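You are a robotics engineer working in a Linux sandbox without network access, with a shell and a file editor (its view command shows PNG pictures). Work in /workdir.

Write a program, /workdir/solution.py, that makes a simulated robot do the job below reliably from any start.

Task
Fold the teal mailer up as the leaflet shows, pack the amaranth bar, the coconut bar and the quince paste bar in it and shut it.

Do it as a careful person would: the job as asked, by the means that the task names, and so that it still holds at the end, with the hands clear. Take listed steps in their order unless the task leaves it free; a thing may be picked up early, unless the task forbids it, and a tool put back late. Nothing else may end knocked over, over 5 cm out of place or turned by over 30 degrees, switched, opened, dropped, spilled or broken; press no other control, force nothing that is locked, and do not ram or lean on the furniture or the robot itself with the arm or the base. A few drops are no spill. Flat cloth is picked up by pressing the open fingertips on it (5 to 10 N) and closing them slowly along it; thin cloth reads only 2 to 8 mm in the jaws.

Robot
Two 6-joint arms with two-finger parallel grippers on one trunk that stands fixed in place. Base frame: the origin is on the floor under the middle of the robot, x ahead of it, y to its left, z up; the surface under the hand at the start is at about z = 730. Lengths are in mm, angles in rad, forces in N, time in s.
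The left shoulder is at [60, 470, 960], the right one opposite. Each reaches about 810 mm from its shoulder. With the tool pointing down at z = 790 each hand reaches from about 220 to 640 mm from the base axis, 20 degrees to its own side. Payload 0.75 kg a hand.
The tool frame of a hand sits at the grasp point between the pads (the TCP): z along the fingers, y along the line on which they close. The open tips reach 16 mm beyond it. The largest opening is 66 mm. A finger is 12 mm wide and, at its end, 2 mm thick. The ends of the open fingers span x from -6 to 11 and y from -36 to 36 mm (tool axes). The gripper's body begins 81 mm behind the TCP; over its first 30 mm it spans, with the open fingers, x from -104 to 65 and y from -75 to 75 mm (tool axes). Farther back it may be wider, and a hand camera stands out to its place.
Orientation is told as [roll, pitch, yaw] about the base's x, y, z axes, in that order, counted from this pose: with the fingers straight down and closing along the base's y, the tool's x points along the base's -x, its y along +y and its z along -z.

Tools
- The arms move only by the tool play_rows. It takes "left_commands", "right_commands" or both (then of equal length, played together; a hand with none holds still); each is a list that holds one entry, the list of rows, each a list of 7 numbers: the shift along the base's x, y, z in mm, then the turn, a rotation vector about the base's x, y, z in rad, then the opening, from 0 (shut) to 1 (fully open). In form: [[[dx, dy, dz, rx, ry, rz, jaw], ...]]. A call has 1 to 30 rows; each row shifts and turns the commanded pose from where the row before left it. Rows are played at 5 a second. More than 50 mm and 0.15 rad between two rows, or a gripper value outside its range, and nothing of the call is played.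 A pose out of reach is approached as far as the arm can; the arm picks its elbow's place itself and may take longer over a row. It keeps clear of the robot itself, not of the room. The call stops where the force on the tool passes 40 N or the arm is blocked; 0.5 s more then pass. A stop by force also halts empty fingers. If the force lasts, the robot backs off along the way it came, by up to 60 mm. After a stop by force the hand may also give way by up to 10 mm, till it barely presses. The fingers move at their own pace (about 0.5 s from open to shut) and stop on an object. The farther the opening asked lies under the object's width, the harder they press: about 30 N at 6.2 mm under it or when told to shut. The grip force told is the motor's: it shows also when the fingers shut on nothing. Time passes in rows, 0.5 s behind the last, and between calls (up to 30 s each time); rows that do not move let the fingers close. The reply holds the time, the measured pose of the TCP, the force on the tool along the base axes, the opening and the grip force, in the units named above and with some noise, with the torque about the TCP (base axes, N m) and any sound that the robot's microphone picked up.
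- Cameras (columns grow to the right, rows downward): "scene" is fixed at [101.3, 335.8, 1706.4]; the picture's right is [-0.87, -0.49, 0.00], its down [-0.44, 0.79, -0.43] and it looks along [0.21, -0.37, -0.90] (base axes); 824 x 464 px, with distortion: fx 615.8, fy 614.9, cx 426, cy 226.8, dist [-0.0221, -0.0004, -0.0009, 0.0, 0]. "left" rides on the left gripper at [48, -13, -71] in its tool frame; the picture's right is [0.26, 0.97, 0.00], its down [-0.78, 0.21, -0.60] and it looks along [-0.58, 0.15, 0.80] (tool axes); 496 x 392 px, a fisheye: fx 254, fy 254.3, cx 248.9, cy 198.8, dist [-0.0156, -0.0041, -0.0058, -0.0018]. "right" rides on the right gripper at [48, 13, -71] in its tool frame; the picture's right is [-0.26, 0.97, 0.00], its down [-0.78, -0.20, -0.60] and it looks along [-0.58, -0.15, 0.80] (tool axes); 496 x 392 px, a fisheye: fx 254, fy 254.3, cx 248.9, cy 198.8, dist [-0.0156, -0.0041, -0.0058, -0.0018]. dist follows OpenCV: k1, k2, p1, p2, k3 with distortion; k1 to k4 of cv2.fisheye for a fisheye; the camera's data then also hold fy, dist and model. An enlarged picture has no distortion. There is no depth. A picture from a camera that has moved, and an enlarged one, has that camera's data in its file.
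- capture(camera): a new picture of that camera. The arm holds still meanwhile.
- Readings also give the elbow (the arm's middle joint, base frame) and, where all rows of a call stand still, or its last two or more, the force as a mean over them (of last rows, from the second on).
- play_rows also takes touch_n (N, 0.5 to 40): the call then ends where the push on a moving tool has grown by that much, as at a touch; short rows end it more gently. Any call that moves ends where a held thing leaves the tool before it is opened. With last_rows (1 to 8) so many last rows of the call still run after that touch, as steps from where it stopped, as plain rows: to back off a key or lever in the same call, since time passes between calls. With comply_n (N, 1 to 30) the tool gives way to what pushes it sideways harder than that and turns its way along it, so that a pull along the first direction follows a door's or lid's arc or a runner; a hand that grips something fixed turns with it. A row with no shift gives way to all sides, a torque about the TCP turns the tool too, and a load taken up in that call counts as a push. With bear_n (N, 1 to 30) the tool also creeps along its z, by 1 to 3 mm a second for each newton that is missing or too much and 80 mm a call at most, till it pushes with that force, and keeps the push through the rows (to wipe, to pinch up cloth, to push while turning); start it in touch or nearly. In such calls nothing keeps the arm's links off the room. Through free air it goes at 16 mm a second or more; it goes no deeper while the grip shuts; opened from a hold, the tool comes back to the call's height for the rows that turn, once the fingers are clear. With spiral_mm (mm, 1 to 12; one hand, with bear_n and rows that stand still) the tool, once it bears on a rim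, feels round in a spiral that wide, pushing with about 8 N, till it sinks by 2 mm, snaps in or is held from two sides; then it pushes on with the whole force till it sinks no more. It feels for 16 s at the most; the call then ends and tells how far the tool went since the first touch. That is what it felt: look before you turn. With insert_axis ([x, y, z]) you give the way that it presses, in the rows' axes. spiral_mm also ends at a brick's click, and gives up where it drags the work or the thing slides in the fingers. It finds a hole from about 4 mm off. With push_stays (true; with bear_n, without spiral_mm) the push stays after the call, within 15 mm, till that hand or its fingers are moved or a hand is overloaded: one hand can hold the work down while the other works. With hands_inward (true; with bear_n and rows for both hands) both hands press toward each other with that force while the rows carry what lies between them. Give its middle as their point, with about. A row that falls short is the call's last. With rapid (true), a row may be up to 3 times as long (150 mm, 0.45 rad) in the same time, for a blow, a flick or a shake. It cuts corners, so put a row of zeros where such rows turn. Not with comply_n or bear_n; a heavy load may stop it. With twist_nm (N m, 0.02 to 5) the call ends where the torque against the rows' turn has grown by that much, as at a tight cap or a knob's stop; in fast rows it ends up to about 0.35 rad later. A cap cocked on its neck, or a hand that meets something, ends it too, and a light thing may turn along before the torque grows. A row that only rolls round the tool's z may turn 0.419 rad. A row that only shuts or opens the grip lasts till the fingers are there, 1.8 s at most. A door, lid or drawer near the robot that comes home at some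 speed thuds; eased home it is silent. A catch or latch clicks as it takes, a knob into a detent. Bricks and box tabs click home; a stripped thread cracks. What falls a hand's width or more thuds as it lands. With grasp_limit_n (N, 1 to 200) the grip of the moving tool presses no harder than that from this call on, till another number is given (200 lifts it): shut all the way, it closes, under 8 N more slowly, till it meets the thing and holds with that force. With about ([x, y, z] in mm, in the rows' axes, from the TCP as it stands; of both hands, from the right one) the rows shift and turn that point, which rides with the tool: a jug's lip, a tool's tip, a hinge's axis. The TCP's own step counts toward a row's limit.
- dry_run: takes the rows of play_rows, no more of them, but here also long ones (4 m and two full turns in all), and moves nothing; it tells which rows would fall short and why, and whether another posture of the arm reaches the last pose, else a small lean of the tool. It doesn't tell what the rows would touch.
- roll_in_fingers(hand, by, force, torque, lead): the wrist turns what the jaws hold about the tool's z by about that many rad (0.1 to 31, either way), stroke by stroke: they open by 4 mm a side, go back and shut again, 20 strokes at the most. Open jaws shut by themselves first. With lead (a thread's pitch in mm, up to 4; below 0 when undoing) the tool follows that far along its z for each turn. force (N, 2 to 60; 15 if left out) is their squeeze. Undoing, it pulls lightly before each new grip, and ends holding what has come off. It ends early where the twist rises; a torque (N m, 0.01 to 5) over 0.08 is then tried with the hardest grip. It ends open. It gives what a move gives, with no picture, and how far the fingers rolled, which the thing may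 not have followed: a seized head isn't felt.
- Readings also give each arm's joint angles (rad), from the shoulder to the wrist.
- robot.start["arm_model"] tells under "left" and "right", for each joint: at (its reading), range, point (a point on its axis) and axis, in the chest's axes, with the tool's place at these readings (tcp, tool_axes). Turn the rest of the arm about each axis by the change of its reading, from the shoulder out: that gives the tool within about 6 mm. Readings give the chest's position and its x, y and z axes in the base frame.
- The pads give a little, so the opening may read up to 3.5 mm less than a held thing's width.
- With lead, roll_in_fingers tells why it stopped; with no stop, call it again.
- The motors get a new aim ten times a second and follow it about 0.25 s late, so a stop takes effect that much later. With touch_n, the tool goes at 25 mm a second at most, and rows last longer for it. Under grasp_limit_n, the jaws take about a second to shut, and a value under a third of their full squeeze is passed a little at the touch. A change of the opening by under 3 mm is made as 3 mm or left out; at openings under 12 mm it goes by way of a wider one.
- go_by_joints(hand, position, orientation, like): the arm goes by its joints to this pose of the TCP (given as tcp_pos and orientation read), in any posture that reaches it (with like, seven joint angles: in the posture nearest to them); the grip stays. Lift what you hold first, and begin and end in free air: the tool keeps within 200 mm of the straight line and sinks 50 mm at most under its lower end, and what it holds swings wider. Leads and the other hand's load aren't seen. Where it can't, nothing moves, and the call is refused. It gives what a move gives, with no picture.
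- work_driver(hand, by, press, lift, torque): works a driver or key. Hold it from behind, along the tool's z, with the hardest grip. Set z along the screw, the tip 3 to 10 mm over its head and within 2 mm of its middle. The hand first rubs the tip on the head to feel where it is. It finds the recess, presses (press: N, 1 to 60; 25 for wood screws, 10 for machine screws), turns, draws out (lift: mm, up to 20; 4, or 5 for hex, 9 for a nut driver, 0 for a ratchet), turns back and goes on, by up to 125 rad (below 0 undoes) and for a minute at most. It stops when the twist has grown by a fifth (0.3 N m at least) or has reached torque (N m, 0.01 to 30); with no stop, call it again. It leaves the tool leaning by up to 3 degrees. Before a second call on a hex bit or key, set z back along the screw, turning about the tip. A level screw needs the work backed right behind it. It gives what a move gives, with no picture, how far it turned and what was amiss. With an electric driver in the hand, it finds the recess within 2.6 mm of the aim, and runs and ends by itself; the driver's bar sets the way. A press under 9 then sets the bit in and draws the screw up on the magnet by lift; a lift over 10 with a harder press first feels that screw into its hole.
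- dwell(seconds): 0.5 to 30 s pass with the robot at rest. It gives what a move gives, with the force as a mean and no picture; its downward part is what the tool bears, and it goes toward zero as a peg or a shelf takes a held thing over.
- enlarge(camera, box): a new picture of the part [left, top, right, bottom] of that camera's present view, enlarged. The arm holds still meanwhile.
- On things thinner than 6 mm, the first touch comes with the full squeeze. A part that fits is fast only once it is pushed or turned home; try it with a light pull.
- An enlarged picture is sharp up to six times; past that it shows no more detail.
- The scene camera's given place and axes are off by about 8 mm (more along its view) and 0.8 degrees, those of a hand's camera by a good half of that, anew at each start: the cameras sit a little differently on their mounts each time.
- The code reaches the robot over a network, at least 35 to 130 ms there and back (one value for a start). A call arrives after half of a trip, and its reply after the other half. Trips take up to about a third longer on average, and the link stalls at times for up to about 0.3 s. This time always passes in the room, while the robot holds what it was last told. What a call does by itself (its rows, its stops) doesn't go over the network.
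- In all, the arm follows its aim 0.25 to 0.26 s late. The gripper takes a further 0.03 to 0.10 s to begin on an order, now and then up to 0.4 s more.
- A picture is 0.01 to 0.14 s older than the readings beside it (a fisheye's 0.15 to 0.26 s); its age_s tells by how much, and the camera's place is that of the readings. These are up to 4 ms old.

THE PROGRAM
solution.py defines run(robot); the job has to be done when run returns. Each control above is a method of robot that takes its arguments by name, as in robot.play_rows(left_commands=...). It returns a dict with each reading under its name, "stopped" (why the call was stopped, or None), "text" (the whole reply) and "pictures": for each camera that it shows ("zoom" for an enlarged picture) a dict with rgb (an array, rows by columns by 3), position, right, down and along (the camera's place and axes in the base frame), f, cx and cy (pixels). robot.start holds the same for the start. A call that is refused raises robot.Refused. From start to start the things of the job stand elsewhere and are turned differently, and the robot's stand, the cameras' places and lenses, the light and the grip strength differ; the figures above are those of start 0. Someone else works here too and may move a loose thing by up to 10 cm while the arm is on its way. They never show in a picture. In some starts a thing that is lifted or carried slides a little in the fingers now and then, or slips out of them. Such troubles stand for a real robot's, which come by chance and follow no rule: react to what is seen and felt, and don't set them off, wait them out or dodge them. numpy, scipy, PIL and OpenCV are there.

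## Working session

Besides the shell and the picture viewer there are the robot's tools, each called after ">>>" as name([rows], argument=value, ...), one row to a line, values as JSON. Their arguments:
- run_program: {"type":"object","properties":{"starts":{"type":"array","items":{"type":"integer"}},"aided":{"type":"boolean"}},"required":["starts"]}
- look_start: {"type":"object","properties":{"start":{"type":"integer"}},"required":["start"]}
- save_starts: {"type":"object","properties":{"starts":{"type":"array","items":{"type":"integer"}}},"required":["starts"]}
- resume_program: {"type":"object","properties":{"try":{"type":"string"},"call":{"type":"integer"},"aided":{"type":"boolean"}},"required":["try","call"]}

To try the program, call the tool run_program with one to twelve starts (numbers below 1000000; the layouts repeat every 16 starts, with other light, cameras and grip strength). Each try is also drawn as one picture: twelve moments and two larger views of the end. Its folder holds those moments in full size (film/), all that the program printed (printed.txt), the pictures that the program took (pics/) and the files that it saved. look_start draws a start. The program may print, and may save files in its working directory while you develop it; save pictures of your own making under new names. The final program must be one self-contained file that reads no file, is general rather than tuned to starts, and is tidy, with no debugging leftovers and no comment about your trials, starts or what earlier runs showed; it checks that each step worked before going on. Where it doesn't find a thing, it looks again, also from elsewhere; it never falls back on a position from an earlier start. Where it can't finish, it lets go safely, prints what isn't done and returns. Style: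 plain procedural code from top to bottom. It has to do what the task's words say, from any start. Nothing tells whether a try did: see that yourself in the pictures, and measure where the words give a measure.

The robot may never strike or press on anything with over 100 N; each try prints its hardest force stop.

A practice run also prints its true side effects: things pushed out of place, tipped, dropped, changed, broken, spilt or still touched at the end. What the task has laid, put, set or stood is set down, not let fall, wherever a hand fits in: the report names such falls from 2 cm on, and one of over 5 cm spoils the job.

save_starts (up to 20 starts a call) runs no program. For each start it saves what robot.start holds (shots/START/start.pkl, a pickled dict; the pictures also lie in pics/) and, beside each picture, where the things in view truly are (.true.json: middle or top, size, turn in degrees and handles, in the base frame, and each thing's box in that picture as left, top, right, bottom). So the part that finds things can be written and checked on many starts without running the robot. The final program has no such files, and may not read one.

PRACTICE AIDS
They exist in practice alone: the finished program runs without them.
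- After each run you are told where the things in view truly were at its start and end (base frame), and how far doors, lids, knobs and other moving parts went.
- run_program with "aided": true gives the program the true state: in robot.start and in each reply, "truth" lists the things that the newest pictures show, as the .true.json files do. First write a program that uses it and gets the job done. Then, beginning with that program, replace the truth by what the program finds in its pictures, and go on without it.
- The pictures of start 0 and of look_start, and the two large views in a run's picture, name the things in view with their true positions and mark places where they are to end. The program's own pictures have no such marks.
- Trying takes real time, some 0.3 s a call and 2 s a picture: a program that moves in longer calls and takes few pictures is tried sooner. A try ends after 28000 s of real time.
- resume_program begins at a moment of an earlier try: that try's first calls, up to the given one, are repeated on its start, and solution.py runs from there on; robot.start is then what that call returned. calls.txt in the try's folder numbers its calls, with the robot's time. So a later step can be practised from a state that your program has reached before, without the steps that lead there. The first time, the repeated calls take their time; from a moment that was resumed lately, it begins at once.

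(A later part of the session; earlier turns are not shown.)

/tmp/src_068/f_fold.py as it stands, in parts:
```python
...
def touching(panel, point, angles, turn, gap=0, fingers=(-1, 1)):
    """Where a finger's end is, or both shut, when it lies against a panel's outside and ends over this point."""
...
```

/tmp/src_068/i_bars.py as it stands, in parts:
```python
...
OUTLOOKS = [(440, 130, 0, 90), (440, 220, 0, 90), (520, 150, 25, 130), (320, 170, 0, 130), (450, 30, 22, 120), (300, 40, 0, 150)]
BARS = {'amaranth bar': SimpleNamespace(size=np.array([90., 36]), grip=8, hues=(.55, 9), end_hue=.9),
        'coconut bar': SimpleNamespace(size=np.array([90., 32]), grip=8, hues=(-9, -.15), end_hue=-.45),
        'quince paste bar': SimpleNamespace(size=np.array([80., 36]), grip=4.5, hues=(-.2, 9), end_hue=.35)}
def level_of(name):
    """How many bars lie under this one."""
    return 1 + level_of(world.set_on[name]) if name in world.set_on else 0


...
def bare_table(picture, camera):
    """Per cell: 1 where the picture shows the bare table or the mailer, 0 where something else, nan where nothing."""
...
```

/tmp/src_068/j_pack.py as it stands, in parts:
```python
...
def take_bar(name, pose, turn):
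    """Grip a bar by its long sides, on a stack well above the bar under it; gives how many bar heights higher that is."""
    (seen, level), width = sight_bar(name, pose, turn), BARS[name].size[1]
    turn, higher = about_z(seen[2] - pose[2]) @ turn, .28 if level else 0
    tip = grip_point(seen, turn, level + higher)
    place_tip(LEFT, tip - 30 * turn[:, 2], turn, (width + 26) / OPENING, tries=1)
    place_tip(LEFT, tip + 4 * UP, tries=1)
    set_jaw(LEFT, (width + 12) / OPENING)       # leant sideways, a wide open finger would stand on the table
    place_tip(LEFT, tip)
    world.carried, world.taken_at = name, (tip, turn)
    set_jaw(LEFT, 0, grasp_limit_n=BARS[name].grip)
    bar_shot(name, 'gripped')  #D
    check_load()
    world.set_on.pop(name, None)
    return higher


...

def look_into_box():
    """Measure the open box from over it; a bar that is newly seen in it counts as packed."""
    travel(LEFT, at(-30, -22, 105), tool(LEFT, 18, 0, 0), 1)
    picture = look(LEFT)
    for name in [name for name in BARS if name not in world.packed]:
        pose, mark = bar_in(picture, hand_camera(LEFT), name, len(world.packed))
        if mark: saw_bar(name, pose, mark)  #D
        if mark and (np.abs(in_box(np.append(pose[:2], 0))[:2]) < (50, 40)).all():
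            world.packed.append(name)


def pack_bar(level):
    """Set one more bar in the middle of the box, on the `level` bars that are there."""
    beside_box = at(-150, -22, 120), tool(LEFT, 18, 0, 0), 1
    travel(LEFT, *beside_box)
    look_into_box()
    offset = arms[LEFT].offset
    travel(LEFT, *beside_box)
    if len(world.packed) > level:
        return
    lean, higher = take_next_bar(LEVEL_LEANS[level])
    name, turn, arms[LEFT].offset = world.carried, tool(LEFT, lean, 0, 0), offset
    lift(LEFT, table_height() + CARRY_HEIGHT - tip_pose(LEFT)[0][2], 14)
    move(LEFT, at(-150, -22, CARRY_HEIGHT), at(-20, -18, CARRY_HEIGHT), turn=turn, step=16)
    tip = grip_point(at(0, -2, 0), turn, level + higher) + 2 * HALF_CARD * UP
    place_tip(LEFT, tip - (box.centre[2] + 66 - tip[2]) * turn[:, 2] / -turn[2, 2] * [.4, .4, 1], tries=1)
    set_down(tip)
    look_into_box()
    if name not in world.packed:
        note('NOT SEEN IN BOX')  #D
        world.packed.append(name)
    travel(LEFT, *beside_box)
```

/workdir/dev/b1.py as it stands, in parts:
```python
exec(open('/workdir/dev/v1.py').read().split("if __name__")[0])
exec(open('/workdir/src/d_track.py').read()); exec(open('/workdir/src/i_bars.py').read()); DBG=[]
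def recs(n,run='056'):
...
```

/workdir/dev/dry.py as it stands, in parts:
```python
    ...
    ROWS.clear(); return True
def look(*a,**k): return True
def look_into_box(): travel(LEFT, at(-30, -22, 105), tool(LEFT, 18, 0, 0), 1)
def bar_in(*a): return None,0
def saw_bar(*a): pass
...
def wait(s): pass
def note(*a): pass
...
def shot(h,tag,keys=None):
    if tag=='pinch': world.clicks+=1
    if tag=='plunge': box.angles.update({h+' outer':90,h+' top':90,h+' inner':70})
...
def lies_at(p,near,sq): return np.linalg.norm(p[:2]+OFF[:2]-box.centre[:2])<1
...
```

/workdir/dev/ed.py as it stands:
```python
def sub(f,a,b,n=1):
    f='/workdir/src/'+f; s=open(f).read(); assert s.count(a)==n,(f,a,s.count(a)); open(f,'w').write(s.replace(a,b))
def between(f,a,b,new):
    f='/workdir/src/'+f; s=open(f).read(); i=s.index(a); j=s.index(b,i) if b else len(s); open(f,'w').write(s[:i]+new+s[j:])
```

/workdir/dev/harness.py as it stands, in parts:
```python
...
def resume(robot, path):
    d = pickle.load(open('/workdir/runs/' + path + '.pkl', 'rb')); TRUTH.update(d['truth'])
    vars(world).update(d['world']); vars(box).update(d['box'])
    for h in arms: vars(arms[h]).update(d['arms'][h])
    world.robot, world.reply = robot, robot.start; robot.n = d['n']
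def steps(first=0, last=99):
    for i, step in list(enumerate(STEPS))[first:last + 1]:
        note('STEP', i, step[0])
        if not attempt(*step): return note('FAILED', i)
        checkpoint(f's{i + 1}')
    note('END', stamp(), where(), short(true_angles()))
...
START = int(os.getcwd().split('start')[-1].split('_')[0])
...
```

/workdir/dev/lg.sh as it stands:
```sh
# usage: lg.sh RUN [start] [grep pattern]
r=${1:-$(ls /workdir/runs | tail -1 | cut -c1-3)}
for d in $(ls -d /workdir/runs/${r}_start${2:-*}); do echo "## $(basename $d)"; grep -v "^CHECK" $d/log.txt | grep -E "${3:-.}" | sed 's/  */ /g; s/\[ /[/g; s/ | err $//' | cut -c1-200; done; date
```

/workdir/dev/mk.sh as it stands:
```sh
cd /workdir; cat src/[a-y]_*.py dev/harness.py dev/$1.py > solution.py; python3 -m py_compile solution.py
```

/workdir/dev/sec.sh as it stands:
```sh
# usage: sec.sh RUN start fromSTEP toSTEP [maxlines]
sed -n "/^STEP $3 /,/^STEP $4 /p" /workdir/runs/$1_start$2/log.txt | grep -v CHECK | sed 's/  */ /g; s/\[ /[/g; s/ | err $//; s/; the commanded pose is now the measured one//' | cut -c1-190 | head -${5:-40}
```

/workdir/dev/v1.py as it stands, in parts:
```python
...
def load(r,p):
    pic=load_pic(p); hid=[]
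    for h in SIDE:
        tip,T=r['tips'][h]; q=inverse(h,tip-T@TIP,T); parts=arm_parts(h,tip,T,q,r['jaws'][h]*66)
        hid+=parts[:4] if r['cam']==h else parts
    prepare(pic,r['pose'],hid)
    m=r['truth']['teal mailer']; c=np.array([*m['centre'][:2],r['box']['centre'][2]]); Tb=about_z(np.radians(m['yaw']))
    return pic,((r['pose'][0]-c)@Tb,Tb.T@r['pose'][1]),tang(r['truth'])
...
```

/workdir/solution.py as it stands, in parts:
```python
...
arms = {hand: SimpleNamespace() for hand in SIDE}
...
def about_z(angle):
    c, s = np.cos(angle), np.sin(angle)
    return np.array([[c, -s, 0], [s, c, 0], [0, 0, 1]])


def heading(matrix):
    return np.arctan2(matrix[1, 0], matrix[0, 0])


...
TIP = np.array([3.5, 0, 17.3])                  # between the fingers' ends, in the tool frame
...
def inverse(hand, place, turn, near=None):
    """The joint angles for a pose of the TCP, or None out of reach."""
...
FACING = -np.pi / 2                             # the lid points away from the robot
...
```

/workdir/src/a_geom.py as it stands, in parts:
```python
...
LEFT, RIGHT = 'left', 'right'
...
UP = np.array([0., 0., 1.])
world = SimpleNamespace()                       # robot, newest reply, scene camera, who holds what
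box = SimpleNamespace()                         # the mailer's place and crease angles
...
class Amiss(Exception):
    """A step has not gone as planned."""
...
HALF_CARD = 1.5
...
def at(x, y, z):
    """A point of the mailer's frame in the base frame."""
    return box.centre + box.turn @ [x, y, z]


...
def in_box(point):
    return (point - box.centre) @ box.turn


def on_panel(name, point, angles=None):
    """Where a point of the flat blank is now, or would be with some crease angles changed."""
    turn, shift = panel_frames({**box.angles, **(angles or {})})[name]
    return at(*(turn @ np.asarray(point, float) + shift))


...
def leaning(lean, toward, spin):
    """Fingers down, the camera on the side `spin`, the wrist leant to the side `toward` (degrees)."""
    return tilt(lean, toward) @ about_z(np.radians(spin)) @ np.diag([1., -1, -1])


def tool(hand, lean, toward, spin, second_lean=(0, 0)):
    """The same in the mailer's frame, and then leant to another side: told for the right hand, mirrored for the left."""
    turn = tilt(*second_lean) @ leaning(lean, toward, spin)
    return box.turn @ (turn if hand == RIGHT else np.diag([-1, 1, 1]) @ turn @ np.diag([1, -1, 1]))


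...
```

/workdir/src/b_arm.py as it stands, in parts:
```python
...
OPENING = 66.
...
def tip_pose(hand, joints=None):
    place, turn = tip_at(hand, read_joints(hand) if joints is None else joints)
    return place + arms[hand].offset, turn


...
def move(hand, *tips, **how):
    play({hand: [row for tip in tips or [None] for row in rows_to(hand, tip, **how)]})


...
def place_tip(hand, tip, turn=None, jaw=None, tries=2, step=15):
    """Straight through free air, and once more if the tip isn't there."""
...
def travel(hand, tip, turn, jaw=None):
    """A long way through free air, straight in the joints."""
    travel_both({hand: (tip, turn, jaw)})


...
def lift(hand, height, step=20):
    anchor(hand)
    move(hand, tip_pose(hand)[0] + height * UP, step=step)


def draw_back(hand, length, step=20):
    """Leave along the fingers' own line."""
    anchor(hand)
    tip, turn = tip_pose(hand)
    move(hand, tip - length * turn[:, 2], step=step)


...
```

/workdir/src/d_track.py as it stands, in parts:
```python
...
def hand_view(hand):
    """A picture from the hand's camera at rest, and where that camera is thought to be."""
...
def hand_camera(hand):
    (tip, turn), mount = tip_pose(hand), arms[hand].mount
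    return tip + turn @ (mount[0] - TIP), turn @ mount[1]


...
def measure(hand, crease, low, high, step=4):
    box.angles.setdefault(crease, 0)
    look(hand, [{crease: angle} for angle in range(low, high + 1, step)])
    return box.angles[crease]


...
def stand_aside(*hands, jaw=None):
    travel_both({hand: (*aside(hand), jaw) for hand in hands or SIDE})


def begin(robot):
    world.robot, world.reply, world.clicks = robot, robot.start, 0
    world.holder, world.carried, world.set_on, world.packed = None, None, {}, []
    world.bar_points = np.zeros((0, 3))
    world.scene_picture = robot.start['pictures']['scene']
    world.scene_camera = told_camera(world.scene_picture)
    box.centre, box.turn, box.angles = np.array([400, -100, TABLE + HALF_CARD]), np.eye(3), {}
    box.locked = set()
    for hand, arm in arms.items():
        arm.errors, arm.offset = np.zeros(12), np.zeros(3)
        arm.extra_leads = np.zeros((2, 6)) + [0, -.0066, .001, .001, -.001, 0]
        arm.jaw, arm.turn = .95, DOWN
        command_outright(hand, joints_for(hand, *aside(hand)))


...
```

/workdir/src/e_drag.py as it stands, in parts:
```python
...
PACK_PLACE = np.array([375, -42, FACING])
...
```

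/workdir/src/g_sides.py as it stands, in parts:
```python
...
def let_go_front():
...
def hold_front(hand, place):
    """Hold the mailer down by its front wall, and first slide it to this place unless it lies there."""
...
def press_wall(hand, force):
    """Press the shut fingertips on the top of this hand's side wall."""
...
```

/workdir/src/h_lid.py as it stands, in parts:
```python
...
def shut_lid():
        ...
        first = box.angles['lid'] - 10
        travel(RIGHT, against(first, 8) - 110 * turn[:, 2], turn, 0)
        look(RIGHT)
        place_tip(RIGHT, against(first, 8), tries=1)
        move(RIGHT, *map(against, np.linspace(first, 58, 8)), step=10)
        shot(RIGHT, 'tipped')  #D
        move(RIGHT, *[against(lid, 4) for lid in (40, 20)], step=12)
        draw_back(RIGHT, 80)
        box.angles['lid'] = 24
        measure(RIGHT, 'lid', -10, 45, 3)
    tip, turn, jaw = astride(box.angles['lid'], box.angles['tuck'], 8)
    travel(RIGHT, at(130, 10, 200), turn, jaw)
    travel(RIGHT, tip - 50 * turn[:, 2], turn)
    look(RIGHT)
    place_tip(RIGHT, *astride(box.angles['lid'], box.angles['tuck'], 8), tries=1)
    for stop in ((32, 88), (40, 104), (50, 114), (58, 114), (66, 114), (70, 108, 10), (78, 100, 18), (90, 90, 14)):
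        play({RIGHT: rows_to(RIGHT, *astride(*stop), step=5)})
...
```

```bash
cd /workdir; cat > /tmp/e3.py <<'E'
exec(open('/workdir/dev/ed.py').read())
between('h_lid.py','def shut_lid','','''def tip_lid():
    """Push the wide open lid forward till it stays leaning over the box."""
    turn, first = tool(RIGHT, 64, 15, -75), box.angles['lid'] - 10

    def against(lid, gap=0):
        return touching('lid', (48, 185, 0), {'lid': lid}, turn, gap)

    travel(RIGHT, against(first, 8) - 110 * turn[:, 2], turn, 0)
    look(RIGHT)
    place_tip(RIGHT, against(first, 8), tries=1)
    move(RIGHT, *map(against, np.linspace(first, 66, 8)), step=10)
    shot(RIGHT, 'tipped')  #D
    move(RIGHT, *[against(lid, 4) for lid in (42, 20)], step=12)
    draw_back(RIGHT, 80)
    box.angles['lid'] = 18
    if measure(RIGHT, 'lid', -10, 45, 3) < 5:
        raise Amiss('the lid does not stay forward')


def astride_lid(lid, tuck, wider=0):
    """The pose with one finger's end on the lid and the other's on the tuck flap."""
    angles = {'lid': lid, 'tuck': tuck}
    back, front = (on_panel(name, (10, y, -HALF_CARD), angles) for name, y in (('lid', 176), ('tuck', 235)))
    span = (back - front) @ box.turn
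    width, slope = np.linalg.norm(span) + wider, np.degrees(np.arctan2(span[2], span[1]))
    turn = tool(RIGHT, np.interp(lid, [30, 70], [28, 6]), 0, 0, (slope, -90))
    return back + turn[:, 1] * width / 2, turn, min(width / OPENING, 1)


def on_lid(lid):
    """The pose with one finger's end on the lid and the other well outside the front wall."""
    turn = tool(RIGHT, 6, 0, 0, (9, -90))
    return on_panel('lid', (10, 176, -HALF_CARD), {'lid': lid}) + turn[:, 1] * 29, turn, 58 / OPENING


def closing_poses():
    """From just over the lid as it stands: bend the tuck flap in, lead it behind the front wall, press the lid down."""
    lid, tuck = box.angles['lid'], box.angles['tuck']
    if lid > 64:
        return [on_lid(angle) for angle in (lid - 6, 82, 90)]
    stops = [*np.linspace((lid, tuck), (46, 119), 4)[1:], (55, 119), (63, 119), (70, 116)]
    return [astride_lid(lid, tuck, 8), *[astride_lid(*stop) for stop in stops], *map(on_lid, (72, 82, 90))]


def shut_lid():
    """Lead the lid down between the open fingers and keep it down till its crease has eased."""
    if not lies_at(PACK_PLACE, 16, 6):
        hold_front(RIGHT, PACK_PLACE)
        let_go_front()
    press_wall(LEFT, 10)
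    if box.angles['lid'] < 5:
        tip_lid()
    tip, turn, jaw = closing_poses()[0]
    travel(RIGHT, at(130, 10, 200), turn, jaw)
    travel(RIGHT, tip - 50 * turn[:, 2], turn)
    measure(RIGHT, 'lid', 0, 90, 3)
    (first, *poses), ahead = closing_poses(), np.zeros(3)
    place_tip(RIGHT, *first, tries=1)
    box.angles.update(lid=42, tuck=76)          # as they spring back, should the lid not go down
    for tip, turn, jaw in poses:
        move(RIGHT, tip + ahead, turn=turn, jaw=jaw, step=5)
        lag = tip - tip_pose(RIGHT)[0]
        shot(RIGHT, f'lid, lag {np.round(lag @ box.turn)}', ['lid', 'tuck'])  #D
        if lag[2] < -7:
            raise Amiss('something is in the way of the lid')
        ahead = np.clip(ahead + .6 * lag, -5, 5)
    move(RIGHT, push=-8 * UP)
    shot(RIGHT, 'down')  #D
    wait(30)
    move(RIGHT, push=np.zeros(3))
    lift(RIGHT, 28, 6)
    draw_back(RIGHT, 70)
    look(RIGHT, [{'lid': lid, 'tuck': 90 if lid > 64 else 76} for lid in range(30, 94, 3)])
    if box.angles['lid'] < 84:
        raise Amiss('the lid does not stay shut')
    move(LEFT, push=np.zeros(3))
    draw_back(LEFT, 90)
    stand_aside()
''')
E
python3 /tmp/e3.py; sed -i 's/^def look(\*a,\*\*k): return True/def look(h,choices=()):\n    if choices and "tuck" in choices[0] and "lid" in choices[0]: box.angles.update(lid=90,tuck=90)/' dev/dry.py; sh dev/mk.sh g1; S=17 python3 dev/dry.py 22 12 15 | cut -c1-170; sh dev/sec.sh 068 89 22 23 9
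```

```text
12 l L1387 wall_stands>travel body (83, 'rail/tuck') fing (21, 'left inner') hand 99 low 99 plat 84 q2 0.39 q5 0.62 q46 2.4
12 l L1388 roll_in>travel body (82, 'rail/tuck') fing (15, 'left inner') hand 99 low 99 plat 84 q2 0.36 q5 0.54 q46 2.8
12 l L1388 roll_in>place_tip>move body (41, 'rail/left inner') fing (39, 'left inner') hand 99 low 96 plat 24 q2 0.50 q5 0.39 q46 2.9
12 l L1388 roll_in body (12, 'wrist/tuck') fing (-6, 'left inner') hand 40 low 99 plat 13 q2 0.92 q5 0.41 q46 2.8
12 l L1388 roll_in>move body (15, 'wrist/tuck') fing (-4, 'left inner') hand 44 low 99 plat 14 q2 0.88 q5 0.93 q46 2.0
12 l L1392 move body (15, 'wrist/tuck') fing (-6, 'left inner') hand 45 low 99 plat 14 q2 0.88 q5 0.93 q46 2.0
12 l L1395 move body (15, 'wrist/tuck') fing (-6, 'left inner') hand 45 low 99 plat 14 q2 0.88 q5 0.93 q46 2.0
12 l L1399 move body (12, 'cube/tuck') fing (8, 'left inner') hand 40 low 99 plat 14 q2 0.85 q5 0.95 q46 2.1
12 l L1400 wall_stands>travel body (61, 'rail/tuck') fing (42, 'tuck') hand 99 low 99 plat 83 q2 0.54 q5 0.62 q46 2.4
12 l L1409 stand_by>travel body (87, 'rail/tuck') fing (50, 'tuck') hand 99 low 99 plat 75 q2 0.37 q5 0.61 q46 2.8
15 r L1387 wall_stands>travel body (82, 'rail/tuck') fing (21, 'right inner') hand 99 low 99 plat 86 q2 0.34 q5 0.59 q46 2.4
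15 r L1388 roll_in>travel body (84, 'rail/tuck') fing (15, 'right inner') hand 99 low 99 plat 84 q2 0.31 q5 0.53 q46 2.9
15 r L1388 roll_in>place_tip>move body (41, 'rail/right inner') fing (39, 'right inner') hand 99 low 96 plat 24 q2 0.47 q5 0.38 q46 2.9
15 r L1388 roll_in body (27, 'cube/tuck') fing (-6, 'right inner') hand 40 low 99 plat 15 q2 0.86 q5 0.40 q46 2.9
15 r L1388 roll_in>move body (32, 'wrist/tuck') fing (-4, 'right inner') hand 44 low 99 plat 16 q2 0.83 q5 0.88 q46 2.0
15 r L1392 move body (32, 'wrist/tuck') fing (-6, 'right inner') hand 45 low 99 plat 17 q2 0.82 q5 0.88 q46 2.0
15 r L1395 move body (32, 'wrist/tuck') fing (-6, 'right inner') hand 45 low 99 plat 17 q2 0.82 q5 0.88 q46 2.0
15 r L1399 move body (19, 'cube/tuck') fing (8, 'front') hand 40 low 99 plat 15 q2 0.80 q5 0.90 q46 2.1
15 r L1400 wall_stands>travel body (67, 'rail/tuck') fing (56, 'tuck') hand 99 low 99 plat 85 q2 0.49 q5 0.59 q46 2.4
15 r L1409 stand_by>travel body (84, 'rail/tuck') fing (67, 'tuck') hand 99 low 99 plat 77 q2 0.33 q5 0.59 q46 2.7
22 l L1547 press_wall>travel body (99, '') fing (61, 'left wing') hand 99 low 99 plat 83 q2 0.50 q5 0.57 q46 1.1
22 l L1547 press_wall>place_tip>move body (53, 'rail/left wing') fing (7, 'left top') hand 99 low 90 plat 99 q2 0.65 q5 0.50 q46 1.2
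22 l L1547 press_wall>touch_down body (48, 'rail/left wing') fing (0, 'left top') hand 99 low 83 plat 99 q2 0.66 q5 0.49 q46 1.2
22 r L1549 tip_lid>travel body (99, '') fing (69, 'lid') hand 99 low 93 plat 99 q2 1.06 q5 1.29 q46 1.2
22 r L1549 tip_lid>place_tip>move body (41, 'rail/tuck') fing (17, 'lid') hand 99 low 45 plat 99 q2 1.13 q5 1.17 q46 1.3
22 r L1549 tip_lid>move body (39, 'housing/tuck') fing (-7, 'lid') hand 99 low 52 plat 99 q2 1.10 q5 1.02 q46 1.6
22 r L1549 tip_lid>draw_back>move body (71, 'rail/tuck') fing (8, 'right wing') hand 99 low 99 plat 99 q2 0.69 q5 1.11 q46 1.4
22 r L1551 travel body (99, '') fing (49, 'lid') hand 99 low 99 plat 99 q2 0.68 q5 1.31 q46 1.1
22 r L1552 travel body (92, 'cube/lid') fing (31, 'lid') hand 99 low 99 plat 99 q2 1.10 q5 1.61 q46 1.0
22 r L1555 place_tip>move body (42, 'cube/lid') fing (0, 'lid') hand 87 low 99 plat 99 q2 1.06 q5 1.51 q46 0.9
22 r L1558 move body (15, 'rail/lid') fing (-10, 'lid') hand 25 low 99 plat 48 q2 0.96 q5 0.65 q46 1.1
22 r L1564 move body (15, 'rail/lid') fing (-10, 'lid') hand 28 low 99 plat 53 q2 0.64 q5 0.78 q46 0.6
22 r L1567 move body (15, 'rail/lid') fing (-10, 'lid') hand 28 low 99 plat 53 q2 0.64 q5 0.78 q46 0.6
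22 r L1568 lift>move body (21, 'rail/lid') fing (-9, 'lid') hand 28 low 99 plat 53 q2 0.63 q5 0.79 q46 0.6
22 r L1569 draw_back>move body (60, 'rail/tuck') fing (-6, 'tuck') hand 44 low 99 plat 70 q2 0.56 q5 0.89 q46 0.6
22 l L1573 move body (85, 'cube/left outer') fing (0, 'left top') hand 88 low 83 plat 99 q2 0.66 q5 0.49 q46 1.2
22 l L1574 draw_back>move body (99, '') fing (16, 'left outer') hand 72 low 97 plat 99 q2 0.62 q5 0.51 q46 1.2
22 l L1575 stand_aside body (99, '') fing (99, '') hand 99 low 99 plat 99 q2 0.39 q5 0.69 q46 0.9
22 r L1575 stand_aside body (99, '') fing (99, '') hand 99 low 99 plat 99 q2 0.40 q5 1.04 q46 0.5
STEP 22 shut the lid
[671 t=1289] look l 156 0.89 [1 3 0] (372,-29,-87,t0)
[676 t=1296] look r 113 0.99 [1 1 1] (372,-29,-87,t0)
[679 t=1304] tipped lid=54 (372,-29,-87,t0) tip [49 -6 105] miss [1 2 1] F [0 4 3] w 0.0
[682 t=1307] look r 153 0.77 [1 -1 2] (372,-29,-87,t0) back=91 lid=12
[683 t=1311] AMISS shut the lid | a place is out of the right arm's reach | at ['shut_lid', 'travel', 'travel_both']
[694 t=1342] look l 129 0.84 [0 1 0] (371,-29,-87,t0) | err tuck=-50
[699 t=1349] look r 99 0.7 [2 0 1] (372,-29,-87,t0) | err tuck=-49
[699 t=1349] look r 96 0.69 [2 1 3] (372,-29,-87,t0) | err tuck=-48
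```

```bash
cd /workdir; python3 - <<'E'
exec(open('/workdir/dev/ed.py').read())
sub('h_lid.py','''    travel(RIGHT, tip - 50 * turn[:, 2], turn)
    measure(RIGHT, 'lid', 0, 90, 3)''','''    travel(RIGHT, tip - 15 * turn[:, 2] + 38 * UP, turn)
    measure(RIGHT, 'lid', 0, 90, 3)''')
E
sh dev/mk.sh g1; cat > /tmp/t2.py <<'E'
import os,sys,pickle
os.makedirs('/tmp/dry_start15',exist_ok=True); os.chdir('/tmp/dry_start15')
exec(open('/workdir/solution.py').read())
np.set_printoptions(precision=2)
d=pickle.load(open(f'/workdir/runs/068_start89/s22.pkl','rb')); vars(world).update(d['world']); vars(box).update(d['box'])
for h in arms: vars(arms[h]).update(d['arms'][h])
print(box.centre,np.degrees(heading(box.turn)),box.angles)
for off in ((0,0,0),(16,0,0),(8,14,0),(0,14,5),(0,14,-5)):
  box.centre=np.array([*PACK_PLACE[:2]+off[:2],731.5]); box.turn=about_z(FACING+np.radians(off[2]))
  for lid in (5,12,18):
    box.angles['lid']=lid; tip,turn,jaw=closing_poses()[0]; out=[]
    for p in (tip,tip-50*turn[:,2],tip-15*turn[:,2]+38*UP):
        q=inverse(RIGHT,p-turn@TIP,turn); out.append(None if q is None else q[1:3])
    print(off,lid,*out)
E
python3 /tmp/t2.py
```

```text
[377.4  -33.11 730.85] -86.62085897925768 {'tuck': np.float64(75.06693871004849), 'back': np.float64(90.30417034672611), 'front': np.float64(87.77540748132506), 'lid': np.float64(-49.006283991415735), 'right back ear': 90, 'right front ear': 90, 'left back ear': 90, 'left front ear': 90, 'left inner': 98, 'left outer': 90, 'left top': 81, 'right inner': 98, 'right outer': 90, 'right top': 81, 'right wing': np.float64(94.85428602912529), 'left wing': np.float64(91.94967040588462)}
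(0, 0, 0) 5 [1.12 0.59] None [1.16 0.35]
(0, 0, 0) 12 [0.97 0.85] [1.03 0.63] [0.94 0.74]
(0, 0, 0) 18 [0.86 1.02] [0.88 0.88] [0.82 0.93]
(16, 0, 0) 5 None None None
(16, 0, 0) 12 [1.04 0.69] None [1.05 0.53]
(16, 0, 0) 18 [0.92 0.9 ] [0.95 0.73] [0.89 0.8 ]
(8, 14, 0) 5 None None None
(8, 14, 0) 12 [1.05 0.68] None [1.05 0.52]
(8, 14, 0) 18 [0.93 0.89] [0.96 0.72] [0.9  0.78]
(0, 14, 5) 5 None None None
(0, 14, 5) 12 [1.13 0.53] None None
(0, 14, 5) 18 [0.97 0.8 ] [1.04 0.57] [0.96 0.67]
(0, 14, -5) 5 [1.05 0.72] [1.16 0.43] [1.04 0.6 ]
(0, 14, -5) 12 [0.93 0.93] [0.95 0.78] [0.89 0.84]
(0, 14, -5) 18 [0.83 1.07] [0.83 0.97] [0.79 1.  ]
```

```bash
cd /workdir; python3 - <<'E'
exec(open('/workdir/dev/ed.py').read())
sub('h_lid.py','np.linspace(first, 66, 8)','np.linspace(first, 74, 9)')
sub('h_lid.py','for lid in (42, 20)]','for lid in (50, 26)]')
sub('h_lid.py',"box.angles['lid'] = 18","box.angles['lid'] = 24")
sub('h_lid.py',"measure(RIGHT, 'lid', -10, 45, 3) < 5","measure(RIGHT, 'lid', -10, 45, 3) < 14")
sub('h_lid.py',"if box.angles['lid'] < 5:","if box.angles['lid'] < 14:")
# --- packing: only the bar that was last in the fingers can be new in the box
between('j_pack.py','def look_into_box','def pack_bar','''def look_into_box():
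    """Measure the open box from over it; if the bar last taken is seen to lie on top in it, it counts as packed."""
    travel(LEFT, at(-30, -22, 105), tool(LEFT, 18, 0, 0), 1)
    picture = look(LEFT)

    def mark_in_box(name, level):
        pose, mark = bar_in(picture, hand_camera(LEFT), name, level)
        saw_bar(name, pose, mark)  #D
        return mark if mark and (np.abs(in_box(np.append(pose[:2], 0))[:2]) < (50, 40)).all() else 0

    name, level = world.last_taken, len(world.packed)
    if name and name not in world.packed and mark_in_box(name, level) > (level and mark_in_box(world.packed[-1], level - 1)):
        world.packed.append(name)


''')
sub('j_pack.py','world.carried, world.taken_at = name, (tip, turn)','world.carried, world.last_taken, world.taken_at = name, name, (tip, turn)')
sub('d_track.py','''    world.holder, world.carried, world.set_on, world.packed = None, None, {}, []
''','''    world.holder = world.carried = world.last_taken = None
    world.set_on, world.packed = {}, []
''')
E
sed -n '/^def pack_bar/,$p' src/j_pack.py; sh dev/mk.sh g1;  S=17 python3 dev/dry.py 22 | cut -c1-170 | head -9; S=17 python3 dev/dry.py | grep '!!'
```

```text
def pack_bar(level):
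    """Set one more bar in the middle of the box, on the `level` bars that are there."""
    beside_box = at(-150, -22, 120), tool(LEFT, 18, 0, 0), 1
    travel(LEFT, *beside_box)
    look_into_box()
    offset = arms[LEFT].offset
    travel(LEFT, *beside_box)
    if len(world.packed) > level:
        return
    lean, higher = take_next_bar(LEVEL_LEANS[level])
    name, turn, arms[LEFT].offset = world.carried, tool(LEFT, lean, 0, 0), offset
    lift(LEFT, table_height() + CARRY_HEIGHT - tip_pose(LEFT)[0][2], 14)
    move(LEFT, at(-150, -22, CARRY_HEIGHT), at(-20, -18, CARRY_HEIGHT), turn=turn, step=16)
    tip = grip_point(at(0, -2, 0), turn, level + higher) + 2 * HALF_CARD * UP
    place_tip(LEFT, tip - (box.centre[2] + 66 - tip[2]) * turn[:, 2] / -turn[2, 2] * [.4, .4, 1], tries=1)
    set_down(tip)
    look_into_box()
    if name not in world.packed:
        note('NOT SEEN IN BOX')  #D
        world.packed.append(name)
    travel(LEFT, *beside_box)
22 l L1548 press_wall>travel body (99, '') fing (61, 'left wing') hand 99 low 99 plat 83 q2 0.50 q5 0.57 q46 1.1
22 l L1548 press_wall>place_tip>move body (53, 'rail/left wing') fing (7, 'left top') hand 99 low 90 plat 99 q2 0.65 q5 0.50 q46 1.2
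22 l L1548 press_wall>touch_down body (48, 'rail/left wing') fing (0, 'left top') hand 99 low 83 plat 99 q2 0.66 q5 0.49 q46 1.2
22 r L1550 tip_lid>travel body (99, '') fing (69, 'lid') hand 99 low 93 plat 99 q2 1.06 q5 1.29 q46 1.2
22 r L1550 tip_lid>place_tip>move body (41, 'rail/tuck') fing (17, 'lid') hand 99 low 45 plat 99 q2 1.13 q5 1.17 q46 1.3
22 r L1550 tip_lid>move body (36, 'housing/tuck') fing (-7, 'lid') hand 99 low 52 plat 99 q2 1.10 q5 1.02 q46 1.6
22 r L1550 tip_lid>draw_back>move body (72, 'rail/right wing') fing (12, 'right wing') hand 99 low 99 plat 99 q2 0.68 q5 1.10 q46 1.4
22 r L1552 travel body (99, '') fing (53, 'lid') hand 99 low 99 plat 99 q2 0.62 q5 1.27 q46 1.2
22 r L1553 travel body (87, 'cube/lid') fing (24, 'lid') hand 94 low 99 plat 99 q2 0.85 q5 1.49 q46 1.0
```

```bash
cd /workdir; python3 - <<'E'
exec(open('/workdir/dev/ed.py').read())
between('i_bars.py','def find_bars','    if not found:','''def seek_bars(names):
    """Look over the table till these bars are seen; gives the pose and mark of each that is, and the maps of bare table."""
    found, maps = {}, []
    for x, y, lean, side in OUTLOOKS:
        travel(LEFT, np.array([x, y, 990. - lean]), leaning(lean, side, side), 1)
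        picture, camera = hand_view(LEFT)
        maps.append(bare_table(picture, camera))
        for name in names:
            pose, mark = bar_in(picture, camera, name, level_of(name))
            if mark > found.get(name, (0, 0))[1]:
                found[name] = pose[:3], mark
        if len(maps) > 1 and all(found.get(name, (0, 0))[1] > 1 for name in names):
            break
    return found, maps


def find_bars():
    """The poses of the bars that lie open on the table, and the cells of bare table."""
    names = [name for name in BARS if name not in [*world.packed, *world.set_on.values()]]
    found, maps = seek_bars(names)
''') if 'def find_bars' in open('/workdir/src/i_bars.py').read() else None
print(open('/workdir/src/i_bars.py').read()[-300:])
E
grep -n "def find_bars" src/*.py
```

```text
 bar.size, np.array([*GRID[cell], yaw, level * BAR_HEIGHT]))
                if abs(pose[3] - level * BAR_HEIGHT) < 20:
                    found.append((pose, fitting + best[cell] - .1 * (level != expected)))
    pose, mark = max(found, key=lambda pair: pair[1])
    return pose, mark * (mark > .8)

src/j_pack.py:3:def find_bars():
```

```bash
cd /workdir; python3 - <<'E'
exec(open('/workdir/dev/ed.py').read())
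between('j_pack.py','def find_bars','    if not found:','''def seek_bars(names):
    """Look over the table till these bars are seen; gives the pose and mark of each that is, and the maps of bare table."""
    found, maps = {}, []
    for x, y, lean, side in OUTLOOKS:
        travel(LEFT, np.array([x, y, 990. - lean]), leaning(lean, side, side), 1)
        picture, camera = hand_view(LEFT)
        maps.append(bare_table(picture, camera))
        for name in names:
            pose, mark = bar_in(picture, camera, name, level_of(name))
            if mark > found.get(name, (0, 0))[1]:
                found[name] = pose[:3], mark
        if len(maps) > 1 and all(found.get(name, (0, 0))[1] > 1 for name in names):
            break
    return found, maps


def find_bars():
    """The poses of the bars that lie open on the table, and the cells of bare table."""
    names = [name for name in BARS if name not in [*world.packed, *world.set_on.values()]]
    found, maps = seek_bars(names)
''')
sub('j_pack.py','''def look_into_box():''','''def is_in_box(pose):
    return (np.abs(in_box(np.append(pose[:2], 0))[:2]) < (50, 40)).all()


def look_into_box():''')
sub('j_pack.py','mark if mark and (np.abs(in_box(np.append(pose[:2], 0))[:2]) < (50, 40)).all() else 0','mark if mark and is_in_box(pose) else 0')
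between('j_pack.py',"    if name not in world.packed:\n        note('NOT",'','''    travel(LEFT, *beside_box)
    if name not in world.packed:
        note('NOT SEEN IN BOX')  #D
        if any(mark > 1 and not is_in_box(pose) for pose, mark in seek_bars([name])[0].values()):
            raise Amiss(f'the {name} is not in the box')
        world.packed.append(name)
''')
E
cat > dev/g2.py <<'E'
MAXAMISS = 3
def body(robot):
    resume(robot, f'068_start{START}/s22'); world.last_taken = None
    steps(22)
E
sh dev/mk.sh g2
```

```text
(no output)
```

>>> resume_program(try="068_start72", call=592, aided=true)

```text
start 72: the program ran to its end; ended at 1254 s after 46 calls; force stops 1, the hardest at 40 N; side effects: none; picture: runs/069_start72/film.png
truly, at the start (base frame, mm): teal mailer middle [353.0, -95.0, 731.0], turned -106.0 degrees; amaranth bar middle [435.0, 161.0, 738.0], turned -10.0 degrees; teal mailer inside top [357.0, -96.0, 733.0], turned -106.0 degrees; coconut bar middle [302.0, 189.0, 738.0], turned 3.0 degrees; quince paste bar middle [572.0, 83.0, 738.0], turned -107.0 degrees; teal mailer left inner wall middle [401.0, 76.0, 731.0], turned to -0.0 degrees (shut 90.0, open 0.0); teal mailer left wall top middle [393.0, 45.0, 731.0], turned to -0.0 degrees (shut 90.0, open 0.0); teal mailer front wall middle [276.0, -74.0, 731.0], turned to 0.0 degrees (shut 90.0, open 0.0); teal mailer left outer wall middle [384.0, 14.0, 731.0], turned to -0.0 degrees (shut 90.0, open 0.0); teal mailer left front ear middle [304.0, 25.0, 731.0], turned to -0.0 degrees (shut 90.0, open 0.0); teal mailer right outer wall middle [323.0, -204.0, 731.0], turned to -0.0 degrees (shut 90.0, open 0.0); teal mailer back wall middle [432.0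, -117.0, 731.0], turned to -0.0 degrees (shut 90.0, open 0.0); teal mailer right front ear middle [249.0, -173.0, 731.0], turned to -0.0 degrees (shut 90.0, open 0.0); teal mailer right back ear middle [403.0, -215.0, 731.0], turned to 0.0 degrees (shut 90.0, open 0.0); teal mailer right wall top middle [314.0, -236.0, 731.0], turned to -0.0 degrees (shut 90.0, open 0.0); teal mailer left back ear middle [458.0, -18.0, 731.0], turned to 0.0 degrees (shut 90.0, open 0.0)
truly, at the end (base frame, mm): teal mailer middle [377.0, -36.0, 731.0], turned -89.0 degrees; amaranth bar middle [374.0, -38.0, 757.0], turned -90.0 degrees; teal mailer inside top [381.0, -36.0, 733.0], turned -89.0 degrees; coconut bar middle [375.0, -36.0, 741.0], turned -89.0 degrees; quince paste bar middle [623.0, 200.0, 738.0], turned 3.0 degrees; folded t-shirt middle [383.0, -435.0, 761.0], turned -89.0 degrees; folded t-shirt middle [375.0, -443.0, 740.0], turned -91.0 degrees; teal mailer right wall top middle [378.0, -116.0, 791.0], turned to 86.9 degrees (shut 90.0, open 0.0); teal mailer left wall top middle [376.0, 45.0, 791.0], turned to 84.9 degrees (shut 90.0, open 0.0); teal mailer right outer wall middle [378.0, -119.0, 761.0], turned to 89.5 degrees (shut 90.0, open 0.0); teal mailer right front ear middle [349.0, -116.0, 760.0], turned to 89.4 degrees (shut 90.0, open 0.0); teal mailer right inner wall middle [378.0, -112.0, 762.0], turned to 92.4 degrees (shut 90.0, open 0.0); teal mailer right lid wing middle [379.0, -106.0, 767.0], turned to 94.6 degrees (shut 90.0, open 0.0); teal mailer right back ear middle [406.0, -116.0, 759.0], turned to 89.5 degrees (shut 90.0, open 0.0); teal mailer left outer wall middle [376.0, 48.0, 761.0], turned to 89.5 degrees (shut 90.0, open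 0.0); teal mailer left front ear middle [347.0, 44.0, 760.0], turned to 89.4 degrees (shut 90.0, open 0.0)
truly, parts that move: teal mailer left inner wall turns from 90 (shut) to 0 (open) degrees: -0 at the start, -0 to 109.3 on the way, 94.4 at the end; teal mailer left wall top turns from 90 (shut) to 0 (open) degrees: -0 at the start, -0.1 to 95.9 on the way, 84.9 at the end; teal mailer front wall turns from 90 (shut) to 0 (open) degrees: 0 at the start, 0 to 139 on the way, 89.2 at the end; teal mailer left outer wall turns from 90 (shut) to 0 (open) degrees: -0 at the start, -0 to 90.5 on the way, 89.5 at the end; teal mailer left front ear turns from 90 (shut) to 0 (open) degrees: -0 at the start, -8.7 to 142.7 on the way, 89.4 at the end; teal mailer right outer wall turns from 90 (shut) to 0 (open) degrees: -0 at the start, -0.1 to 90.4 on the way, 89.5 at the end; teal mailer back wall turns from 90 (shut) to 0 (open) degrees: -0 at the start, -0 to 94.7 on the way, 91.2 at the end; teal mailer right front ear turns from 90 (shut) to 0 (open) degrees: -0 at the start, -8.7 to 150.2 on the way, 89.4 at the end
```

>>> resume_program(try="068_start140", call=574, aided=true)

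```text
start 140: the program ran to its end; ended at 1207 s after 45 calls; force stops 0; side effects: none; picture: runs/070_start140/film.png
truly, at the start (base frame, mm): teal mailer middle [313.0, -87.0, 731.0], turned -76.0 degrees; amaranth bar middle [416.0, 150.0, 738.0], turned 25.0 degrees; teal mailer inside top [317.0, -86.0, 733.0], turned -76.0 degrees; coconut bar middle [271.0, 211.0, 738.0], turned -177.0 degrees; quince paste bar middle [523.0, 119.0, 738.0], turned -54.0 degrees; teal mailer back wall middle [392.0, -67.0, 731.0], turned to -0.0 degrees (shut 90.0, open 0.0); teal mailer right back ear middle [415.0, -167.0, 731.0], turned to 0.0 degrees (shut 90.0, open 0.0); teal mailer left back ear middle [365.0, 31.0, 731.0], turned to 0.0 degrees (shut 90.0, open 0.0); teal mailer right outer wall middle [341.0, -197.0, 731.0], turned to -0.0 degrees (shut 90.0, open 0.0); teal mailer front wall middle [235.0, -107.0, 731.0], turned to 0.0 degrees (shut 90.0, open 0.0); teal mailer left outer wall middle [286.0, 22.0, 731.0], turned to -0.0 degrees (shut 90.0, open 0.0); teal mailer lid middle [469.0, -48.0, 731.0], turned to -0.0 degrees (shut 90.0, open 0.0); teal mailer left inner wall middle [270.0, 85.0, 731.0], turned to -0.0 degrees (shut 90.0, open 0.0); teal mailer right wall top middle [349.0, -229.0, 731.0], turned to -0.0 degrees (shut 90.0, open 0.0); teal mailer left wall top middle [278.0, 54.0, 731.0], turned to -0.0 degrees (shut 90.0, open 0.0); teal mailer right lid wing middle [492.0, -139.0, 731.0], turned to 0.0 degrees (shut 90.0, open 0.0)
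truly, at the end (base frame, mm): teal mailer middle [381.0, -31.0, 731.0], turned -89.0 degrees; amaranth bar middle [381.0, -33.0, 773.0], turned -89.0 degrees; teal mailer inside top [385.0, -31.0, 733.0], turned -89.0 degrees; coconut bar middle [379.0, -31.0, 741.0], turned 91.0 degrees; quince paste bar middle [378.0, -29.0, 757.0], turned -89.0 degrees; folded t-shirt middle [330.0, -385.0, 761.0], turned -87.0 degrees; folded t-shirt middle [324.0, -396.0, 740.0], turned -90.0 degrees; teal mailer right wall top middle [382.0, -111.0, 791.0], turned to 81.6 degrees (shut 90.0, open 0.0); teal mailer left wall top middle [379.0, 49.0, 791.0], turned to 81.8 degrees (shut 90.0, open 0.0); teal mailer right outer wall middle [383.0, -115.0, 761.0], turned to 89.6 degrees (shut 90.0, open 0.0); teal mailer right front ear middle [353.0, -112.0, 760.0], turned to 89.4 degrees (shut 90.0, open 0.0); teal mailer right inner wall middle [382.0, -107.0, 763.0], turned to 97.7 degrees (shut 90.0, open 0.0); teal mailer left outer wall middle [379.0, 52.0, 761.0], turned to 89.6 degrees (shut 90.0, open 0.0); teal mailer right lid wing middle [383.0, -99.0, 767.0], turned to 100.2 degrees (shut 90.0, open 0.0); teal mailer right back ear middle [411.0, -111.0, 759.0], turned to 89.5 degrees (shut 90.0, open 0.0); teal mailer left front ear middle [350.0, 48.0, 760.0], turned to 89.4 degrees (shut 90.0, open 0.0)
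truly, parts that move: teal mailer back wall turns from 90 (shut) to 0 (open) degrees: -0 at the start, -0 to 94.3 on the way, 91.2 at the end; teal mailer right back ear turns from 90 (shut) to 0 (open) degrees: 0 at the start, -1.2 to 149.2 on the way, 89.5 at the end; teal mailer left back ear turns from 90 (shut) to 0 (open) degrees: 0 at the start, -7.5 to 157.5 on the way, 89.5 at the end; teal mailer right outer wall turns from 90 (shut) to 0 (open) degrees: -0 at the start, -0 to 90.4 on the way, 89.6 at the end; teal mailer front wall turns from 90 (shut) to 0 (open) degrees: 0 at the start, 0 to 138.2 on the way, 89.2 at the end; teal mailer left outer wall turns from 90 (shut) to 0 (open) degrees: -0 at the start, -0 to 90.5 on the way, 89.6 at the end; teal mailer lid turns from 90 (shut) to 0 (open) degrees: -0 at the start, -81.9 to 91.4 on the way, 91.3 at the end; teal mailer left inner wall turns from 90 (shut) to 0 (open) degrees: -0 at the start, -0 to 109.6 on the way, 97.4 at the end
```

```bash
cd /workdir; sh dev/lg.sh 069; sh dev/lg.sh 070
```

```text
## 069_start72
STEP 22 shut the lid
[595 t=1164] look l 160 0.92 [-1 0 0] (378,-36,-90,t0) | err Rtop=-6 Rinner=6
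[600 t=1171] look r 106 1.0 [3 2 0] (378,-36,-90,t0) | err Rtop=-6 Rinner=6
[603 t=1180] tipped front=89 lid=69 (378,-36,-90,t0) tip [49 -15 87] miss [1 2 2] F [0 3 3] w 0.0
[606 t=1183] look r 187 0.97 [0 0 1] (378,-36,-90,t0) lid=30 back=91 | err Rtop=-6 Rinner=6
[609 t=1189] look r 95 0.99 [-2 -1 1] (377,-36,-90,t0) | err Rtop=-6 Rinner=6
[612 t=1193] lid, lag [-0. 0. -2.] Linner=94 lid=38 tuck=84 (377,-36,-90,t0) tip [10 -8 121] miss [0 0 2] F [-3 4 0] w 44.8
[614 t=1196] lid, lag [1. 2. -0.] lid=45 tuck=98 (377,-36,-90,t0) tip [9 -13 112] miss [-1 -2 1] F [-3 1 0] w 39.2
[616 t=1198] lid, lag [1. 1. -2.] lid=49 tuck=112 (377,-36,-90,t0) tip [9 -14 106] miss [-1 -3 3] F [-3 2 1] w 34.4
[618 t=1200] lid, lag [1. 0. -1.] lid=58 tuck=113 (378,-36,-89,t0) tip [9 -19 95] miss [-2 -2 3] F [-4 1 1] w 34.8
[620 t=1202] lid, lag [1. 0. 2.] lid=67 tuck=116 (378,-36,-89,t0) tip [9 -23 82] miss [-2 -2 1] F [1 -2 3] w 33.2
[622 t=1203] lid, lag [0. -0. 0.] lid=72 tuck=114 (378,-36,-89,t0) tip [10 -26 74] miss [-2 -2 1] F [-1 0 3] w 33.2
[624 t=1206] lid, lag [-2. -8. -3.] lid=68 tuck=104 (377,-36,-89,t0) tip [12 -32 78] miss [0 5 4] F [3 -2 2] w 59.2
[626 t=1208] lid, lag [-2. -1. 1.] lid=83 tuck=96 (377,-36,-89,t0) tip [12 -42 63] miss [1 3 2] F [-1 2 4] w 59.2
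[628 t=1209] lid, lag [-2. -0. -0.] lid=90 tuck=90 (377,-36,-89,t0) tip [12 -43 55] miss [1 3 2] F [0 3 5] w 59.2
[630 t=1210] down (377,-36,-89,t0) tip [12 -44 54] miss [2 2 1] F [0 2 12] w 60.0
[635 t=1245] look r 235 0.96 [-1 -2 1] (377,-36,-89,t0) | err Rtop=-6 Rinner=6
END [638 t=1254] (377,-36,-89,t0) Ltop=85 Lwing=90 Louter=90 LFear=89 Linner=94 LBear=90 front=89 lid=91 back=91 tuck=88 Rwing=95 Router=90 RFear=89 RBear=90 Rtop=87 Rinner=92
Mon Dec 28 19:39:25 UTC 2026
## 070_start140
STEP 22 shut the lid
[577 t=1117] look l 165 0.96 [1 3 0] (381,-31,-89,t0)
[581 t=1124] look r 109 0.96 [3 2 1] (381,-31,-89,t0)
[584 t=1132] tipped lid=70 (381,-31,-89,t0) tip [48 -14 86] miss [0 3 1] F [-1 2 3] w 0.0
[587 t=1136] look r 196 0.97 [0 -1 2] (381,-31,-89,t0) lid=30 back=91
[590 t=1142] look r 110 0.94 [3 0 1] (381,-31,-89,t0)
[593 t=1147] lid, lag [0. 0. -0.] lid=39 tuck=90 (381,-31,-89,t0) tip [10 -9 119] miss [0 0 0] F [-2 2 -1] w 43.5
[595 t=1149] lid, lag [1. 1. -2.] lid=44 tuck=101 (381,-31,-89,t0) tip [9 -12 113] miss [-1 -1 2] F [-4 4 0] w 40.9
[597 t=1151] lid, lag [1. 1. -2.] lid=50 tuck=116 (381,-31,-89,t0) tip [9 -15 106] miss [-2 -2 3] F [-4 2 2] w 32.2
[599 t=1153] lid, lag [2. 2. -1.] lid=60 tuck=116 (381,-31,-89,t0) tip [8 -21 95] miss [-4 -3 4] F [-3 0 -1] w 32.2
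[601 t=1155] lid, lag [2. 1. 2.] lid=70 tuck=116 (381,-31,-89,t0) tip [8 -24 82] miss [-5 -3 2] F [-2 -2 4] w 32.5
[603 t=1157] lid, lag [1. 0. 1.] lid=74 tuck=116 (381,-31,-89,t0) tip [9 -27 73] miss [-5 -3 1] F [-3 -2 3] w 33.6
[605 t=1160] lid, lag [-2. -7. -0.] lid=71 tuck=103 (381,-31,-89,t0) tip [12 -33 75] miss [-2 4 2] F [4 -2 3] w 58.8
[607 t=1161] lid, lag [-3. -3. 1.] lid=84 tuck=96 (381,-31,-89,t0) tip [13 -40 63] miss [0 4 1] F [-1 2 3] w 58.9
[609 t=1162] lid, lag [-3. -2. -0.] lid=90 tuck=89 (381,-31,-89,t0) tip [13 -41 55] miss [2 5 2] F [1 3 4] w 58.9
[611 t=1164] down (381,-31,-89,t0) tip [13 -42 54] miss [2 4 1] F [-3 4 11] w 59.4
[616 t=1199] look r 238 0.99 [-4 -1 0] (381,-31,-89,t0)
END [619 t=1207] (381,-31,-89,t0) Ltop=82 Lwing=91 Louter=90 LFear=89 Linner=97 LBear=90 front=89 lid=91 back=91 tuck=88 Rwing=100 RBear=90 Router=90 Rtop=82 RFear=89 Rinner=98
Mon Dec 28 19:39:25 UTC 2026
```

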